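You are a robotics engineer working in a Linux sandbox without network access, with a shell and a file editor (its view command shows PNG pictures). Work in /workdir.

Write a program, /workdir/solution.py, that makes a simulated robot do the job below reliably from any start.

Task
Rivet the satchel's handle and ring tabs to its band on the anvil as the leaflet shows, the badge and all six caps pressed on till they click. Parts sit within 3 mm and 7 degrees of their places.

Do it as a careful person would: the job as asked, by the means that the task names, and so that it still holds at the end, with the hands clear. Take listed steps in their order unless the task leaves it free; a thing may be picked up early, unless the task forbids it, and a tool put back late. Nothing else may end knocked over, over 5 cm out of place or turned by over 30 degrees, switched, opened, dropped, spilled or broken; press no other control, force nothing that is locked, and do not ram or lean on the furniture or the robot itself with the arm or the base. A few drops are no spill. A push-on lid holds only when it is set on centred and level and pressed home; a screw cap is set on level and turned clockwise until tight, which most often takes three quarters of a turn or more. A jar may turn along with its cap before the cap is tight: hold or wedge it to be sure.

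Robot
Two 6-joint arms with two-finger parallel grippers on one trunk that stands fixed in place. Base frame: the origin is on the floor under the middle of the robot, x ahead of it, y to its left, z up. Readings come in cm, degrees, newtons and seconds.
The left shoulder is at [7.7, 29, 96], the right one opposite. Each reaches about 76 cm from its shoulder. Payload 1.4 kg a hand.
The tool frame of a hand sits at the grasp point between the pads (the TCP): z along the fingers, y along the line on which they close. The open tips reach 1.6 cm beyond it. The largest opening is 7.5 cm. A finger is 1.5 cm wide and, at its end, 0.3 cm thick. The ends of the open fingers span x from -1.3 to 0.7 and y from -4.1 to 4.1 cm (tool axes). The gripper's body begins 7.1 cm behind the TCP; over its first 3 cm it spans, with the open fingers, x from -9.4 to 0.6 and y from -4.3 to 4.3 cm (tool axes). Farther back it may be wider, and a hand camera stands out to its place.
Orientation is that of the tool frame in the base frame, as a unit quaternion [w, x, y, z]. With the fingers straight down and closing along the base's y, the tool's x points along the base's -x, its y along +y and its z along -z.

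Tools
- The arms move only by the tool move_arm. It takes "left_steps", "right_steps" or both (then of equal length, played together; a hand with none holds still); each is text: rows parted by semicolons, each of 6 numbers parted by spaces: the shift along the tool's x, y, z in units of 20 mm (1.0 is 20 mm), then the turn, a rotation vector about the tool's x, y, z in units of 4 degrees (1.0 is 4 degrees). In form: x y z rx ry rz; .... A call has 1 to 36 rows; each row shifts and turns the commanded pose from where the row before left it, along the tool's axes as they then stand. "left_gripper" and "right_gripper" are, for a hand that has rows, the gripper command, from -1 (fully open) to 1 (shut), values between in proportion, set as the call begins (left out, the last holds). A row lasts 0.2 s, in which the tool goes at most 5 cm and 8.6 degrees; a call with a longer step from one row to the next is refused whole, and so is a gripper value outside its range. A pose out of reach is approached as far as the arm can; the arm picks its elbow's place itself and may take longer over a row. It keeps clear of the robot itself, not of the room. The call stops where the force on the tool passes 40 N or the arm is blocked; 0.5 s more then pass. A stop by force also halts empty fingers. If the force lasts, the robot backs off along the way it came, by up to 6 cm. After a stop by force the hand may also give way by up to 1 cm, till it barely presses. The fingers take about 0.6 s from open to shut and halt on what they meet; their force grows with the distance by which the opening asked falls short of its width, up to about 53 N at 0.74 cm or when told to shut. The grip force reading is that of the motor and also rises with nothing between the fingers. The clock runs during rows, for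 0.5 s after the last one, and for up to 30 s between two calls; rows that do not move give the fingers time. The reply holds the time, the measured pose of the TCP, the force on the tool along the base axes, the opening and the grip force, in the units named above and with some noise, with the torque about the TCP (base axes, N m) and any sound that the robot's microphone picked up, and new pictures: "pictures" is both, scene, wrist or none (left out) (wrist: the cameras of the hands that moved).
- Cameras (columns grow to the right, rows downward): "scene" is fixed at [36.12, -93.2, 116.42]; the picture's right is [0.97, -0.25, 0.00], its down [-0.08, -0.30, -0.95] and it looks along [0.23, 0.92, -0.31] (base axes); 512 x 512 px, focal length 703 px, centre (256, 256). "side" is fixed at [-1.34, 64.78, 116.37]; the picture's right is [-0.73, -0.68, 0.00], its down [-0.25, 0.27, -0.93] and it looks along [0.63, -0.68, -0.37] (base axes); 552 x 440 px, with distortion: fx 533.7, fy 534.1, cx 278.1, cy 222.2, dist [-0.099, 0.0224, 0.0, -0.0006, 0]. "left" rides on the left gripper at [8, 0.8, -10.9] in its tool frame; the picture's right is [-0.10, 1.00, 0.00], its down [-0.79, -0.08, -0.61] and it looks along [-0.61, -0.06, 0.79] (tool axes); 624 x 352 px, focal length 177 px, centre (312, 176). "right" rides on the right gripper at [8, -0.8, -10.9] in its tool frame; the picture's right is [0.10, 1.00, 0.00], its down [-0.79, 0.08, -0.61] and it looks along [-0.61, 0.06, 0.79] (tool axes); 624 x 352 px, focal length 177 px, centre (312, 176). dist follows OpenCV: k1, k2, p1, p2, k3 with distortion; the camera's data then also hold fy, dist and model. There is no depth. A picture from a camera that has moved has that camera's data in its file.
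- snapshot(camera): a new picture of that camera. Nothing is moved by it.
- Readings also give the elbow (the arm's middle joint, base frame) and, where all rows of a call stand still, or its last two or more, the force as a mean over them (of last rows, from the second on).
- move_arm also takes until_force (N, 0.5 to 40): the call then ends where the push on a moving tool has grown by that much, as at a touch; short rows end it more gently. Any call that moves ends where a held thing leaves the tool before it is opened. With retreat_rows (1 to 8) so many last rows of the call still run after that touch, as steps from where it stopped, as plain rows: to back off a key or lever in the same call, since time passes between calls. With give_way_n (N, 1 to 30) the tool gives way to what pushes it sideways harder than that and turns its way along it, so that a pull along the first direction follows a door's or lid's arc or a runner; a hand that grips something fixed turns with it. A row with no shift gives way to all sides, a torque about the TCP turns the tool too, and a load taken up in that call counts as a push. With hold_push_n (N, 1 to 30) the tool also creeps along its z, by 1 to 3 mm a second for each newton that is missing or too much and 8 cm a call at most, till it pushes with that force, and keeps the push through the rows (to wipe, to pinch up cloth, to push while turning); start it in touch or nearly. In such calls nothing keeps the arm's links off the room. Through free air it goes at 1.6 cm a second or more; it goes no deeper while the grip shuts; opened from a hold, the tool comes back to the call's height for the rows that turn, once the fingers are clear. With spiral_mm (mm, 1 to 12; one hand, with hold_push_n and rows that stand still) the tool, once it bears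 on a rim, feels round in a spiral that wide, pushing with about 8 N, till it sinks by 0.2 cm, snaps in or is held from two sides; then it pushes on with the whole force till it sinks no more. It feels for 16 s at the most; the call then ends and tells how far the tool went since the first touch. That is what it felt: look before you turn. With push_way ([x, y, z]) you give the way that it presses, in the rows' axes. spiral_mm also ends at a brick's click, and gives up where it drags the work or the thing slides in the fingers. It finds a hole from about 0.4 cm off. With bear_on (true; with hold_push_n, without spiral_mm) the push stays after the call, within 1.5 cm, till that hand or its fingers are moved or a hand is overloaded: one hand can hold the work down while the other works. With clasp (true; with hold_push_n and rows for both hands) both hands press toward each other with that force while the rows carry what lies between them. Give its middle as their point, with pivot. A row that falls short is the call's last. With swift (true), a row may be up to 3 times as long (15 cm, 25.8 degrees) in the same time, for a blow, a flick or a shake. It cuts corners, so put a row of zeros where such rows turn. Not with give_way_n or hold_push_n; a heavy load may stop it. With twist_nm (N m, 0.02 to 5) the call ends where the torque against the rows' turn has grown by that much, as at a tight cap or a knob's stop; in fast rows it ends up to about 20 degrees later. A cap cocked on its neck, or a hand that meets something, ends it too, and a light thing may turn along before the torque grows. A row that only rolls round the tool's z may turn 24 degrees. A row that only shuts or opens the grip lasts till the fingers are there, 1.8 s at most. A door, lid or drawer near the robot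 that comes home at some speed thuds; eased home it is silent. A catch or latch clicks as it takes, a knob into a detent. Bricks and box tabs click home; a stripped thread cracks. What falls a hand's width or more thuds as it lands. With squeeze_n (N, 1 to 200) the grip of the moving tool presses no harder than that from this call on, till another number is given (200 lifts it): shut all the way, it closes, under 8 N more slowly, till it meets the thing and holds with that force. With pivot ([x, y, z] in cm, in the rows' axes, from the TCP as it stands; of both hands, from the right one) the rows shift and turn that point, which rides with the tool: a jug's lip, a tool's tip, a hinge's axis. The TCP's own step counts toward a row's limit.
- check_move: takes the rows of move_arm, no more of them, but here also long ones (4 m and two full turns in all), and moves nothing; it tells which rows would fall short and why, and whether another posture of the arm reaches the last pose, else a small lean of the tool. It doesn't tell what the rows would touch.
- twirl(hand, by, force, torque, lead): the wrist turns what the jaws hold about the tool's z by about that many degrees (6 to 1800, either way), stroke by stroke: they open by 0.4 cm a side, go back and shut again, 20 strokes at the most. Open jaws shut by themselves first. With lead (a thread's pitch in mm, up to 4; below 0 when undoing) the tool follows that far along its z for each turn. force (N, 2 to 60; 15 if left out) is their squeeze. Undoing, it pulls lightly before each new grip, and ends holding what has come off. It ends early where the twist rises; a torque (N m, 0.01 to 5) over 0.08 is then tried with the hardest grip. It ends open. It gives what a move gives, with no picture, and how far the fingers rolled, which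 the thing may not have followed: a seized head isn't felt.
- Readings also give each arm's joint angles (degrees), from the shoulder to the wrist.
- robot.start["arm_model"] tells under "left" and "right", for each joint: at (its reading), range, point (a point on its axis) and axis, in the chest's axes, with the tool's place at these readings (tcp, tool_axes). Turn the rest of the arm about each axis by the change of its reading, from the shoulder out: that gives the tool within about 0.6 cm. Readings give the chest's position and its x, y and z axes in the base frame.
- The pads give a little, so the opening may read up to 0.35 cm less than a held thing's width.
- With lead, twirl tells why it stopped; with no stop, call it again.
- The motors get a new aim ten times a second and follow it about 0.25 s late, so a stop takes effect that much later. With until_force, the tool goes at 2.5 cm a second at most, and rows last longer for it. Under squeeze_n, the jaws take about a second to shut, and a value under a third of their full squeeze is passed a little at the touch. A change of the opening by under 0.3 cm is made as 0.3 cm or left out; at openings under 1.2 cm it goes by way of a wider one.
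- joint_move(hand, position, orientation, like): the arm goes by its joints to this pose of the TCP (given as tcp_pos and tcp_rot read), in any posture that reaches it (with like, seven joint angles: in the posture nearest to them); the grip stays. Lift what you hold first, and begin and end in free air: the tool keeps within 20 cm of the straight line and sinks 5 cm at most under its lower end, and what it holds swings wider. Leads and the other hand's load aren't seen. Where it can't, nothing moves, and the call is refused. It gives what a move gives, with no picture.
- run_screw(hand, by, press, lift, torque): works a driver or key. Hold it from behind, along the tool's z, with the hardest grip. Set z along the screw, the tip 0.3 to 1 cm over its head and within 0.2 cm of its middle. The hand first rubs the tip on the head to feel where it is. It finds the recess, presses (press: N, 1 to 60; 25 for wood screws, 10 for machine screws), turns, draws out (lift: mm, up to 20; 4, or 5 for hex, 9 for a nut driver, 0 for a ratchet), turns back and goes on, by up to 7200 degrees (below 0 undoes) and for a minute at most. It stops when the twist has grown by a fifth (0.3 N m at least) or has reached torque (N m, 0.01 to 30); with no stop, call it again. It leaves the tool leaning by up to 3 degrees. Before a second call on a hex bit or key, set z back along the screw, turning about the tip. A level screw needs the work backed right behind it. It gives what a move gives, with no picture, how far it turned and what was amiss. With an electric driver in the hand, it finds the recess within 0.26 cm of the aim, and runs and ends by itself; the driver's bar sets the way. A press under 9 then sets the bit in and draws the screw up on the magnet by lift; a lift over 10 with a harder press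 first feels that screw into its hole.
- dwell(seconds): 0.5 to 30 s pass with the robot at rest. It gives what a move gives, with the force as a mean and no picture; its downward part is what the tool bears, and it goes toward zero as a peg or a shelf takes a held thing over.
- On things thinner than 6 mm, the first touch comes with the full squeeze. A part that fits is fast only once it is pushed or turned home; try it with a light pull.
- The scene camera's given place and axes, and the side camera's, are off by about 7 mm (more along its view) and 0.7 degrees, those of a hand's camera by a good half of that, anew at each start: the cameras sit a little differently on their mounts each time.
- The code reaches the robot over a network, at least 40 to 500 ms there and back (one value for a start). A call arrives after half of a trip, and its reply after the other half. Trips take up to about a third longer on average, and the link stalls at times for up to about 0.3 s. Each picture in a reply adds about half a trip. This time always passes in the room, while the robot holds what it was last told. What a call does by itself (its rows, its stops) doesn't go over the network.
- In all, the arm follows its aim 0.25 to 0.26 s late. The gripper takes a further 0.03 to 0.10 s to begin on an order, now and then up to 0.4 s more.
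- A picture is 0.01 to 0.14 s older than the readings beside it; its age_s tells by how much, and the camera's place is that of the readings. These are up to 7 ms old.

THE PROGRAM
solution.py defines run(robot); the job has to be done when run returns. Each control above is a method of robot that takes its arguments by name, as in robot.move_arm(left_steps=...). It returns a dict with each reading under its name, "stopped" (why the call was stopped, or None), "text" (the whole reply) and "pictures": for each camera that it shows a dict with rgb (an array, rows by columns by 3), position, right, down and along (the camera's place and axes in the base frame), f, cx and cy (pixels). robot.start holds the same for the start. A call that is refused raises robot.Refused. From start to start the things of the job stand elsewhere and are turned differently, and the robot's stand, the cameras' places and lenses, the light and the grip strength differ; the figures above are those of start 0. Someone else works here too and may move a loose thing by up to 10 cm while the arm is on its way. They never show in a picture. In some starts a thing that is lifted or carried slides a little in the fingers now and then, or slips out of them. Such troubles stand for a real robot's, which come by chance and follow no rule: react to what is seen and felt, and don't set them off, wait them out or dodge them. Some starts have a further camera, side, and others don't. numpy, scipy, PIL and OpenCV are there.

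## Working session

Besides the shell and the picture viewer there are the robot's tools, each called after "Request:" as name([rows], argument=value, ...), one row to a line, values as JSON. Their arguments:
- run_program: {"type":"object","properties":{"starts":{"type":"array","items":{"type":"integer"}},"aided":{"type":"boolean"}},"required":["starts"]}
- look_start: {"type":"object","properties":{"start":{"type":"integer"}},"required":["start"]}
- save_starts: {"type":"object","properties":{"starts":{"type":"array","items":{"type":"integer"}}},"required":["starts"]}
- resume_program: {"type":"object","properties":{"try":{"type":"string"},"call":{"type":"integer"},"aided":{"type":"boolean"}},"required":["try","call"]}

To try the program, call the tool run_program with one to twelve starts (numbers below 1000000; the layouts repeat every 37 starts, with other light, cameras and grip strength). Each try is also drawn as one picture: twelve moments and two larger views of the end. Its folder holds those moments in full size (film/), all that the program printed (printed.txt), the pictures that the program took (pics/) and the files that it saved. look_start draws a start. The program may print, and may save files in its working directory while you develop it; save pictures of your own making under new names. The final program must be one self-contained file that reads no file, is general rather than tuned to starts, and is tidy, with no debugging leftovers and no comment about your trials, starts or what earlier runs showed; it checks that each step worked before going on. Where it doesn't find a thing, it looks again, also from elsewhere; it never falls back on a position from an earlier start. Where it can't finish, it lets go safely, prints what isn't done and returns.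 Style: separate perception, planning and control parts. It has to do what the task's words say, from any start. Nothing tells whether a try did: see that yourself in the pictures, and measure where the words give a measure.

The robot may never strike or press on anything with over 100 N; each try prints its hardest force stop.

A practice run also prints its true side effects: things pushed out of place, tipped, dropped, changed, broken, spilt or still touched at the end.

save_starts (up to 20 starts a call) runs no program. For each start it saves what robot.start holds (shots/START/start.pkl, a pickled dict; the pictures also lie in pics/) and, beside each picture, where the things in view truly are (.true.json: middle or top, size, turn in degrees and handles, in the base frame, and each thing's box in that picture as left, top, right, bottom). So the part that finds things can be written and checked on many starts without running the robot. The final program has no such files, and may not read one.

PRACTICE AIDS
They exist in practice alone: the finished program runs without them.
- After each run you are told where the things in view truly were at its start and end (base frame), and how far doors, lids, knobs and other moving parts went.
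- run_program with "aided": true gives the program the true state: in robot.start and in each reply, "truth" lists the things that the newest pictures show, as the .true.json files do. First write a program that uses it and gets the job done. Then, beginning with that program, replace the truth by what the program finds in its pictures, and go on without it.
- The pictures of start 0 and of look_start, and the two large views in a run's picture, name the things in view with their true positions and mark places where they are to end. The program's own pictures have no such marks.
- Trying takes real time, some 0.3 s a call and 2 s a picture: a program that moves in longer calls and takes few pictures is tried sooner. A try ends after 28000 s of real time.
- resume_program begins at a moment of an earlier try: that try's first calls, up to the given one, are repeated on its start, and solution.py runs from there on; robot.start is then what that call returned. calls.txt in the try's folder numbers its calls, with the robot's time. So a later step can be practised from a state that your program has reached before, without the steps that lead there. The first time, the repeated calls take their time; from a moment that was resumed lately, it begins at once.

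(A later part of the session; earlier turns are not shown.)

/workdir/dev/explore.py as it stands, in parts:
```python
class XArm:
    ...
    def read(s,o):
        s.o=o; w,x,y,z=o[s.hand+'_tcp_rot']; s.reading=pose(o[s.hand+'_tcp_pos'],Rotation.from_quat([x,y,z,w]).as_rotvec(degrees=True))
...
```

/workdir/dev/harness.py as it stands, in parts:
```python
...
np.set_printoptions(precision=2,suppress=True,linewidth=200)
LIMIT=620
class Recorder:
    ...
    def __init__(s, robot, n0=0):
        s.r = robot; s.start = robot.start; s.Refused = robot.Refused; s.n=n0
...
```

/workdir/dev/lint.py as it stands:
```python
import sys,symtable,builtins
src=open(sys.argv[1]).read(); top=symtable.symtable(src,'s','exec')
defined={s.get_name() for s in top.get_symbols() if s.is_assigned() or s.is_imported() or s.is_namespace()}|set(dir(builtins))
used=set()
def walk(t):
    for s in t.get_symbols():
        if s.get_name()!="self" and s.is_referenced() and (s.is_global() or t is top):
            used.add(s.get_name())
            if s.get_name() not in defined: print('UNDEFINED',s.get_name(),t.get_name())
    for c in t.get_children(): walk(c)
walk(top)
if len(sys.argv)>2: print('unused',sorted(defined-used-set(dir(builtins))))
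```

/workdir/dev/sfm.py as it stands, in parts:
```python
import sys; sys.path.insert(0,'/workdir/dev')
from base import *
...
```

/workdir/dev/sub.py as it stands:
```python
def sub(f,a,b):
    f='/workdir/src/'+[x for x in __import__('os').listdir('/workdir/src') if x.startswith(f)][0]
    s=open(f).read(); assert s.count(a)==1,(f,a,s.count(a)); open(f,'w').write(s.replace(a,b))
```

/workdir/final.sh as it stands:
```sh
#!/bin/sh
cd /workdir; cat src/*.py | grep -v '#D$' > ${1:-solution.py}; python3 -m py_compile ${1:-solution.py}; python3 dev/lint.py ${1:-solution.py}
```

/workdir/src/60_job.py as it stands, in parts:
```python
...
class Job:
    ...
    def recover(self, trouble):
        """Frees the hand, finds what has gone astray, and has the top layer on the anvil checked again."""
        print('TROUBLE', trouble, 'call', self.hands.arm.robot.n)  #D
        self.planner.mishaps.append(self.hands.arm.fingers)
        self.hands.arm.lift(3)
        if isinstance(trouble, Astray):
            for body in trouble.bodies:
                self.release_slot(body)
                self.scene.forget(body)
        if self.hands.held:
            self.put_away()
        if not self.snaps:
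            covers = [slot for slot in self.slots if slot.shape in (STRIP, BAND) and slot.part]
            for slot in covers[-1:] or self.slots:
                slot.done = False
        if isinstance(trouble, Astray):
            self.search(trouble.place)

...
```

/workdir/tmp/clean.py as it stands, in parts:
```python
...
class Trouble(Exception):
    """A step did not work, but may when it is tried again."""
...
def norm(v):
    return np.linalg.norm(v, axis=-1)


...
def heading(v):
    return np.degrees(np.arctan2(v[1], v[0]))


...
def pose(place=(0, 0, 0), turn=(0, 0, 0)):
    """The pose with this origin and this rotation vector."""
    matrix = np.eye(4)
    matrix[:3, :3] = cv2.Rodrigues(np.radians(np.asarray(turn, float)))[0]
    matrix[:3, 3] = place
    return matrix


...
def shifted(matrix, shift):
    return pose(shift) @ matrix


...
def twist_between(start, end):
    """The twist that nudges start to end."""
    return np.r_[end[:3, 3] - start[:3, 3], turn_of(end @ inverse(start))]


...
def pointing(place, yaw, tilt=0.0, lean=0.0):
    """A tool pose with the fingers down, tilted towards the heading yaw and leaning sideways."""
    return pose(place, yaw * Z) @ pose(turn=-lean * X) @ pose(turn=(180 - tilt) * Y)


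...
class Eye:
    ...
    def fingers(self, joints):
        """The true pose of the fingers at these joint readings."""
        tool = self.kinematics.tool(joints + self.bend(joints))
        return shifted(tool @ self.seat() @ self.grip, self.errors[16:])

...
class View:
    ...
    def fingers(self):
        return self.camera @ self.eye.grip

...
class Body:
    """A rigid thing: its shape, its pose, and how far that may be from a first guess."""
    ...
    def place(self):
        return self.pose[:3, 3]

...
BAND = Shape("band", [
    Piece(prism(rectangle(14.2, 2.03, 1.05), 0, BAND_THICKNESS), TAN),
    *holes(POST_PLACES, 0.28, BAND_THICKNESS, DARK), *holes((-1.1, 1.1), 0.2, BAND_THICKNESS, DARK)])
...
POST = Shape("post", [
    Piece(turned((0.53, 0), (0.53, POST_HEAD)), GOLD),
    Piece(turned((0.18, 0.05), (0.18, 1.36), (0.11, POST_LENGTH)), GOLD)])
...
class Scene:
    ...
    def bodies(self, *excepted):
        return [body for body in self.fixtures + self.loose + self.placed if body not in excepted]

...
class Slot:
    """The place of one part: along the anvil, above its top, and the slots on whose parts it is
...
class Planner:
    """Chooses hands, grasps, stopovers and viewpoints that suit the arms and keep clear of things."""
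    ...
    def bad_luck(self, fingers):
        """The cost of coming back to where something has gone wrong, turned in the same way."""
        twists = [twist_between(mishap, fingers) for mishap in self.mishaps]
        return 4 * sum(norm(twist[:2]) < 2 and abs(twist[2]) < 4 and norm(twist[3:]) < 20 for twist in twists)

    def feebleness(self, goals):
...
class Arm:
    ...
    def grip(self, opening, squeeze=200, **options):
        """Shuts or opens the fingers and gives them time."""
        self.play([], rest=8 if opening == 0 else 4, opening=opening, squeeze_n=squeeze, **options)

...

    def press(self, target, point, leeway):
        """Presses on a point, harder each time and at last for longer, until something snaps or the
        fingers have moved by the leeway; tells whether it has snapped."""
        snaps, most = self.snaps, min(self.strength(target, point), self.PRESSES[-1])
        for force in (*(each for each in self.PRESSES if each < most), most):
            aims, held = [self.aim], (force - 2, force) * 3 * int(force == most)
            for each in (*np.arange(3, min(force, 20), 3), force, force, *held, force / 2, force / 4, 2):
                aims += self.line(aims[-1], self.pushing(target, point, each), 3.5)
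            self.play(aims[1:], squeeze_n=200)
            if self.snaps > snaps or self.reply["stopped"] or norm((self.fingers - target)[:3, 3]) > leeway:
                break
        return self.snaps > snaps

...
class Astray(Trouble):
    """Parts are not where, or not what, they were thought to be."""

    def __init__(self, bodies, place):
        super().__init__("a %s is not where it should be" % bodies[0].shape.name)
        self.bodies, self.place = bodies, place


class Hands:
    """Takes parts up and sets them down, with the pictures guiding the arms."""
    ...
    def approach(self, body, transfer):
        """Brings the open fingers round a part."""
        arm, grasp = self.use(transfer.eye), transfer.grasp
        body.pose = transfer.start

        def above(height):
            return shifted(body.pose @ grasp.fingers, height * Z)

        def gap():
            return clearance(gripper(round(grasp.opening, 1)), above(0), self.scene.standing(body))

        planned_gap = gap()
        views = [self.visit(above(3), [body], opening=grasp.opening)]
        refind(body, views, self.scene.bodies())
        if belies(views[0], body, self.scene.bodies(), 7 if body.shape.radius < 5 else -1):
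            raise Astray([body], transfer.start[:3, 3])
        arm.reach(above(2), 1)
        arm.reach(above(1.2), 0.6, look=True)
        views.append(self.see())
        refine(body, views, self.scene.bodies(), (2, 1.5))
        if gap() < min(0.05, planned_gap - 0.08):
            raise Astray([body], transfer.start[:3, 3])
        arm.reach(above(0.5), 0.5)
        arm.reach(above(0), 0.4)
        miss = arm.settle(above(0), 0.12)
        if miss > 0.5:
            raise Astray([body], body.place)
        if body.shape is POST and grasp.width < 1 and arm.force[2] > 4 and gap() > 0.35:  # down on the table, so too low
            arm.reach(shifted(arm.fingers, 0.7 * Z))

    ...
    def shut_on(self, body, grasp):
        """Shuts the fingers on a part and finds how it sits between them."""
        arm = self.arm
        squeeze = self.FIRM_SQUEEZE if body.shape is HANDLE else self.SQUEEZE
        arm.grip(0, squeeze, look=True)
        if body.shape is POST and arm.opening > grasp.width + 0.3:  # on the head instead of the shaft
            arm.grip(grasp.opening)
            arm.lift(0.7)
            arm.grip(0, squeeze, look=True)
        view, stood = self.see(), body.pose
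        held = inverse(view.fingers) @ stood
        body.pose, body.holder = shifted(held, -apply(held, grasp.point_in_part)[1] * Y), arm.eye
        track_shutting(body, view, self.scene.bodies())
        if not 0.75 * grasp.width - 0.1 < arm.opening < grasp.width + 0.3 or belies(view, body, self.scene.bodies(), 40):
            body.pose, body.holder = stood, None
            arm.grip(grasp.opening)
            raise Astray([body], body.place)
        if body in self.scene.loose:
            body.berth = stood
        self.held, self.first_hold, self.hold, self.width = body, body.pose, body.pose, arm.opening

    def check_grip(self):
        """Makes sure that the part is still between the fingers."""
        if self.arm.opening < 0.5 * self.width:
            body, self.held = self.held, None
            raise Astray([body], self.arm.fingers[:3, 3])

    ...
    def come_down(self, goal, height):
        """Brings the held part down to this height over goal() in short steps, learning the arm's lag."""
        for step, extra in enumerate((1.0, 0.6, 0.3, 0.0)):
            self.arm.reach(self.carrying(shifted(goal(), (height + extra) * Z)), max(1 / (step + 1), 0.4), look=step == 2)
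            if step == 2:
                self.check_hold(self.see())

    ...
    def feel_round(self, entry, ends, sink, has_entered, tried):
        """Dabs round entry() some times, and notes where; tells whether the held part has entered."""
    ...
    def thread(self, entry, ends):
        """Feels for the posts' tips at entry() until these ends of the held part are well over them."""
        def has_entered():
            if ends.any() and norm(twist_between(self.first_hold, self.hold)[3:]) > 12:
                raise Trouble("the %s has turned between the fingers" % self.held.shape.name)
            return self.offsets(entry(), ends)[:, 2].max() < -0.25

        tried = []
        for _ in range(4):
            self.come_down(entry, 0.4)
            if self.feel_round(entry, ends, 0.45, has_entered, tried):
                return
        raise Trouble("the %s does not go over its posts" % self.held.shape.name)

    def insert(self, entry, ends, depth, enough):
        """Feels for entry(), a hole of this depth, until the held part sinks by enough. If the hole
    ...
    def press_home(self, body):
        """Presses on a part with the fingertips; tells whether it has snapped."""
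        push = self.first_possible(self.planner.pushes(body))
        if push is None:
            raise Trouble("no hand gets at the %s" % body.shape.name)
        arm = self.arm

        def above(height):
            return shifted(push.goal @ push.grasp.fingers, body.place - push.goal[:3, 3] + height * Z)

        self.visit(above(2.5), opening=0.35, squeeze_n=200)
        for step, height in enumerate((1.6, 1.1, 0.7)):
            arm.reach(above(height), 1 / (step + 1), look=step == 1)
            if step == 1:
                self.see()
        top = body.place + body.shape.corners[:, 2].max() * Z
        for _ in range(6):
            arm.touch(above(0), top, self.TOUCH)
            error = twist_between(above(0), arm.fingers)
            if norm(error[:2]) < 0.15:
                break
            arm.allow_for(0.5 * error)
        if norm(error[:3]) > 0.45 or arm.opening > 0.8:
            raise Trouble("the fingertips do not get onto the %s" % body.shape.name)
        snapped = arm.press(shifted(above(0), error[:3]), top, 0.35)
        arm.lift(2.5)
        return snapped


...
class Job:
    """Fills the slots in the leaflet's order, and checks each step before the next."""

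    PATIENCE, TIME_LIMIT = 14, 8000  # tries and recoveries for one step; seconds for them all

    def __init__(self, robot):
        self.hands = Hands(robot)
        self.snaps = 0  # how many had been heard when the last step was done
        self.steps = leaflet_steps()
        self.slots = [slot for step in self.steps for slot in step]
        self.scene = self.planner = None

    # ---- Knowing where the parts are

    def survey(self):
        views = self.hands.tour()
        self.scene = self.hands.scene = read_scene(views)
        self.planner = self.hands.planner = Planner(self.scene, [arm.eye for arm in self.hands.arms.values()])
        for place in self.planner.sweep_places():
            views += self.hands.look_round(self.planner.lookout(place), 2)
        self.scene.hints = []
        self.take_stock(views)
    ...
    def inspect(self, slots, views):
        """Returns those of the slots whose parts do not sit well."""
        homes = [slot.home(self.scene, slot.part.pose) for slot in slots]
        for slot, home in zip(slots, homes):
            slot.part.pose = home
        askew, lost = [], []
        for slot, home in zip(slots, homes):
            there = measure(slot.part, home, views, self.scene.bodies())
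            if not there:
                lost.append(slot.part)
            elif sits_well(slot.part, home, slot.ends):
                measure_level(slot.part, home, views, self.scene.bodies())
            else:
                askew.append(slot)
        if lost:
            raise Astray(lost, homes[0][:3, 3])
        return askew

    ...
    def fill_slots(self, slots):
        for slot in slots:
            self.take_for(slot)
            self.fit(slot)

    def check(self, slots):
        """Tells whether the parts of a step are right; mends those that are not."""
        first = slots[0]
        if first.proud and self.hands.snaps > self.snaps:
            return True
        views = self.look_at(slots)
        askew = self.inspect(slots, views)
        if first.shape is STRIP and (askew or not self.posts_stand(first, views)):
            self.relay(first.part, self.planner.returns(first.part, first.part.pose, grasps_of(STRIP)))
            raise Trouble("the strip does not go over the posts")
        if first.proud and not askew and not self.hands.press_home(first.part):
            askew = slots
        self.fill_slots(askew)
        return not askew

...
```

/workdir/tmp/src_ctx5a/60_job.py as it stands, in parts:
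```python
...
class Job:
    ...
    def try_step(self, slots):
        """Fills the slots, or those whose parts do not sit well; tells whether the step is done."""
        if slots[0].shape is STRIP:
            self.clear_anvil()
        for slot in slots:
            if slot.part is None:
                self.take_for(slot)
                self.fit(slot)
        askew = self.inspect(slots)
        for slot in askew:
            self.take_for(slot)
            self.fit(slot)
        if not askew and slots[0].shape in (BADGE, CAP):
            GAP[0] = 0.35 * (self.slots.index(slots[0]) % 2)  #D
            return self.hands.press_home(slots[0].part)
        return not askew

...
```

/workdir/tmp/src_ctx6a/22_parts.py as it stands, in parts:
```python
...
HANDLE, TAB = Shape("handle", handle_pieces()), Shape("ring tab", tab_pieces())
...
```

```bash
cd /workdir; cp tmp/final_064.py solution.py; grep -v "^   dab\|^    tried\|^    ends\|in hand\|gleam\|  cand" runs/065_start291/dev.txt | cut -c1-220 | tail -120
```

```text
   levelled [-0.1  -0.01  0.05] None
  DABS post right [-0.06 -0.09 -0.23] 2
PLAN post at -7.5 cm from  post [68.9 -1.  74. ]->[51.8  1.7 76.4] right cost 9.7 tilt 50->50 az 30->-15 at [0.3 0.2 1.3]
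 seen [ 0.02 -0.03 -0.   -0.   -0.    0.  ] [1.0] None
  belies 28 1.00
 at grasp err [-0.04  0.   -0.19  0.05  0.16 -0.11] [ 1.48  0.7  -0.41]
 shut w 0.30 of 0.36 []
  belies 22 0.95
   levelled [-0.08  0.02  0.02] None
  DABS post right [ 0.03 -0.03 -0.19] 1
 RESULT post at -12.1 cm from q 0.86 [-0.05 -0.03 -0.01  0.42 -0.72 -0.  ] None call 432
 RESULT post at -9.6 cm from  q 0.74 [ 0.02 -0.03 -0.02  1.51 -2.86 -0.  ] None call 432
 RESULT post at -7.5 cm from  q 0.90 [ 0.04 -0.02 -0.06  1.27 -0.33 -0.  ] None call 432
STEP DONE the post at -12.1 cm from the anvil's middle call 432 real 1094
PLAN strip at 0.0 cm from  strip [42.3 38.9 76. ]->[51.8  9.2 76.6] left cost 1.9 tilt 5->5 az -0->90 at [ 1.2  0.  -0.4]
 seen [-0.04  0.01  0.01 -0.    0.    0.32] [0.98] None
  belies 281 0.98
 at grasp err [ 0.05  0.    0.02 -0.06  0.19  0.23] [-0.35 -0.22  0.15]
 shut w 2.75 of 2.78 []
  belies 206 0.98
  DABS strip left [-0.14  0.02 -0.62] 1
 RESULT strip at 0.0 cm from  q 0.88 [ 0.12 -0.1  -0.13 -0.39  0.17 -0.55] None call 462
PLAN band at 0.0 cm from t band [42.3 32.2 76. ]->[51.8  9.2 76.8] left cost 0.4 tilt 10->10 az 0->90 at [ 1.1  0.  -0.4]
 seen [-0.03  0.05  0.02 -0.    0.    0.11] [0.85, 0.85, 0.86, 0.84] None
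  belies 299 0.85
 at grasp err [-0.01  0.02 -0.03 -0.08  0.22 -0.01] [ 0.54 -0.11  0.45]
 shut w 3.96 of 4.06 []
  belies 220 0.89
  DABS band left [-0.03  0.25 -0.73] 1
 RESULT band at 0.0 cm from t q 0.83 [ 0.03 -0.01 -0.03 -0.05 -0.94 -0.09] None call 490
STEP DONE the band at 0.0 cm from the anvil's middle call 490 real 1265
PLAN badge at 0.0 cm from  badge [45.4  7.  75.4]->[51.8  9.2 77.2] left cost 0.7 tilt 25->25 az -55->-90 at [-0.5  0.   0.6]
 seen [ 0.    0.02 -0.    0.    0.   -0.11] [1.0] None
  belies 23 1.00
 at grasp err [-0.08  0.03  0.03 -0.08 -0.01 -0.23] [-0.83  0.53  0.6 ]
 shut w 1.68 of 1.76 []
  belies 18 1.00
   levelled [0.01 0.08 0.06] None
  DABS badge left [-0.02  0.   -0.13] 2
 RESULT badge at 0.0 cm from  q 1.00 [ 0.03  0.02  0.04 -0.31 -0.48 -0.16] None call 516
PUSH badge [51.6  9.3 77.2]->[51.6  9.3 77.2] left cost 1.2 tilt 15->15 az -30->-30 at [-0.3 -0.5  0.7] r 50
   on top [-0.03  0.14  0.01] [ 0.   -0.51  5.08] 0.29
   press 20 [-0.02  0.02  0.04] [-1.77  0.84  1.98] most 33.6 13 []
   press 25 [-0.01  0.05  0.05] [-1.18  0.74  2.41] most 33.6 13 []
   press 29 [-0.04  0.05  0.06] [ 1.34 -0.57  2.73] most 33.6 14 []
    HEARD heard: snap call 527
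   press 33 [-0.03  0.03 -0.03] [ 0.25 -0.06  2.38] most 33.6 14 ['heard: snap']
  SNAP badge True 33
  belies 403 0.96
STEP DONE the badge at 0.0 cm from the anvil's middle call 529 real 1413
PLAN ring tab at 12.1 cm f ring tab [33.9 21.8 74. ]->[51.7 21.3 77.1] left cost 4.0 tilt 0->0 az -86->90 at [1.8 0.  0.5]
 seen [-0.04  0.05 -0.   -0.    0.    0.13] [0.99] None
  belies 87 0.99
 at grasp err [ 0.07  0.02  0.05  0.06  0.16 -0.03] [ 0.09 -0.06  0.45]
 shut w 2.92 of 3.00 []
  belies 92 0.90
  DABS ring tab left [-0.06  0.05 -0.85] 1
 RESULT ring tab at 12.1 cm f q 0.82 [ 0.02  0.07 -0.   -0.23  0.03  1.47] None call 556
STEP DONE the ring tab at 12.1 cm from the anvil's middle call 556 real 1470
PLAN ring tab at -12.1 cm  ring tab [67.4  9.1 74. ]->[51.8 -2.9 77.1] left cost 5.6 tilt 50->50 az -59->0 at [1.6 0.1 1.8]
 seen [-0.1   0.07 -0.02  0.    0.   -0.95] [0.96] None
  belies 84 0.96
 at grasp err [-0.04  0.1  -0.1  -0.1   0.28  0.31] [-0.85  0.21  0.03]
 shut w 0.34 of 0.34 []
  belies 60 0.92
  DABS ring tab left [-0.11 -0.08 -0.75] 1
 RESULT ring tab at -12.1 cm  q 0.80 [-0.06  0.01  0.04 -0.56  0.33  0.61] None call 584
STEP DONE the ring tab at -12.1 cm from the anvil's middle call 584 real 1539
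PLAN handle at 0.0 cm from handle [58.6  9.7 74. ]->[51.8  9.2 77.1] left cost 1.2 tilt 29->29 az -88->-90 at [-0.4 -0.2  3.7]
 seen [0.09 0.13 0.   0.   0.   0.04] [0.9] None
  belies 156 0.94
 at grasp err [-0.02 -0.03  0.01 -0.06  0.01 -0.12] [-0.86  0.09  0.29]
 shut w 1.56 of 1.72 []
  belies 157 0.92
  DABS handle left [-0.08  0.23 -1.11] 2
 RESULT handle at 0.0 cm from q 0.81 [-0.05 -0.06  0.03 -0.1  -0.97 -0.05] None call 613
STEP DONE the handle at 0.0 cm from the anvil's middle call 613 real 1650
PLAN cap at 12.1 cm from t cap [35.4  4.3 74. ]->[51.7 21.3 77.6] left cost 1.1 tilt 5->5 az -135->-105 at [-0.1 -0.1  0.2]
 seen [-0.04  0.04 -0.01 -0.    0.    0.  ] [1.0] None
  belies 20 1.00
Stopped: call limit.
Traceback (most recent call last):
  File "solution.py", line 2921, in run
    job.work()
    ~~~~~~~~^^
  File "solution.py", line 2895, in work
    self.try_step(step)
    ~~~~~~~~~~~~~^^^^^^
  File "solution.py", line 2828, in try_step
    self.fill_slots([slot for slot in slots if slot.part is None])
    ~~~~~~~~~~~~~~~^^^^^^^^^^^^^^^^^^^^^^^^^^^^^^^^^^^^^^^^^^^^^^^
  File "solution.py", line 2807, in fill_slots
    self.take_for(slot)
    ~~~~~~~~~~~~~^^^^^^
  File "solution.py", line 2730, in take_for
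    self.hands.pick(body, transfer)
    ~~~~~~~~~~~~~~~^^^^^^^^^^^^^^^^
  File "solution.py", line 2310, in pick
    self.approach(body, transfer)
    ~~~~~~~~~~~~~^^^^^^^^^^^^^^^^
  File "solution.py", line 2300, in approach
    arm.reach(above(0), 0.4)
    ~~~~~~~~~^^^^^^^^^^^^^^^
  File "solution.py", line 2107, in reach
    return self.play(self.line(self.aim, self.command(target), pace), **options)
           ~~~~~~~~~^^^^^^^^^^^^^^^^^^^^^^^^^^^^^^^^^^^^^^^^^^^^^^^^^^^^^^^^^^^^
  File "solution.py", line 2029, in play
    self.note(self.robot.move_arm(**options))
              ~~~~~~~~~~~~~~~~~~~^^^^^^^^^^^
  File "solution.py", line 2944, in call
    if not s.cut and (s.n==LIMIT or _time.time()-T0>5400): s.cut=1; raise RuntimeError('call limit')
                                                                    ^^^^^^^^^^^^^^^^^^^^^^^^^^^^^^^^
RuntimeError: call limit

Not done: the cap at 12.1 cm from the anvil's middle.
Not done: the cap at -12.1 cm from the anvil's middle.
Not done: the cap at -9.6 cm from the anvil's middle.
Not done: the cap at -7.5 cm from the anvil's middle.
Not done: the cap at 7.5 cm from the anvil's middle.
Not done: the cap at 9.6 cm from the anvil's middle.
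```

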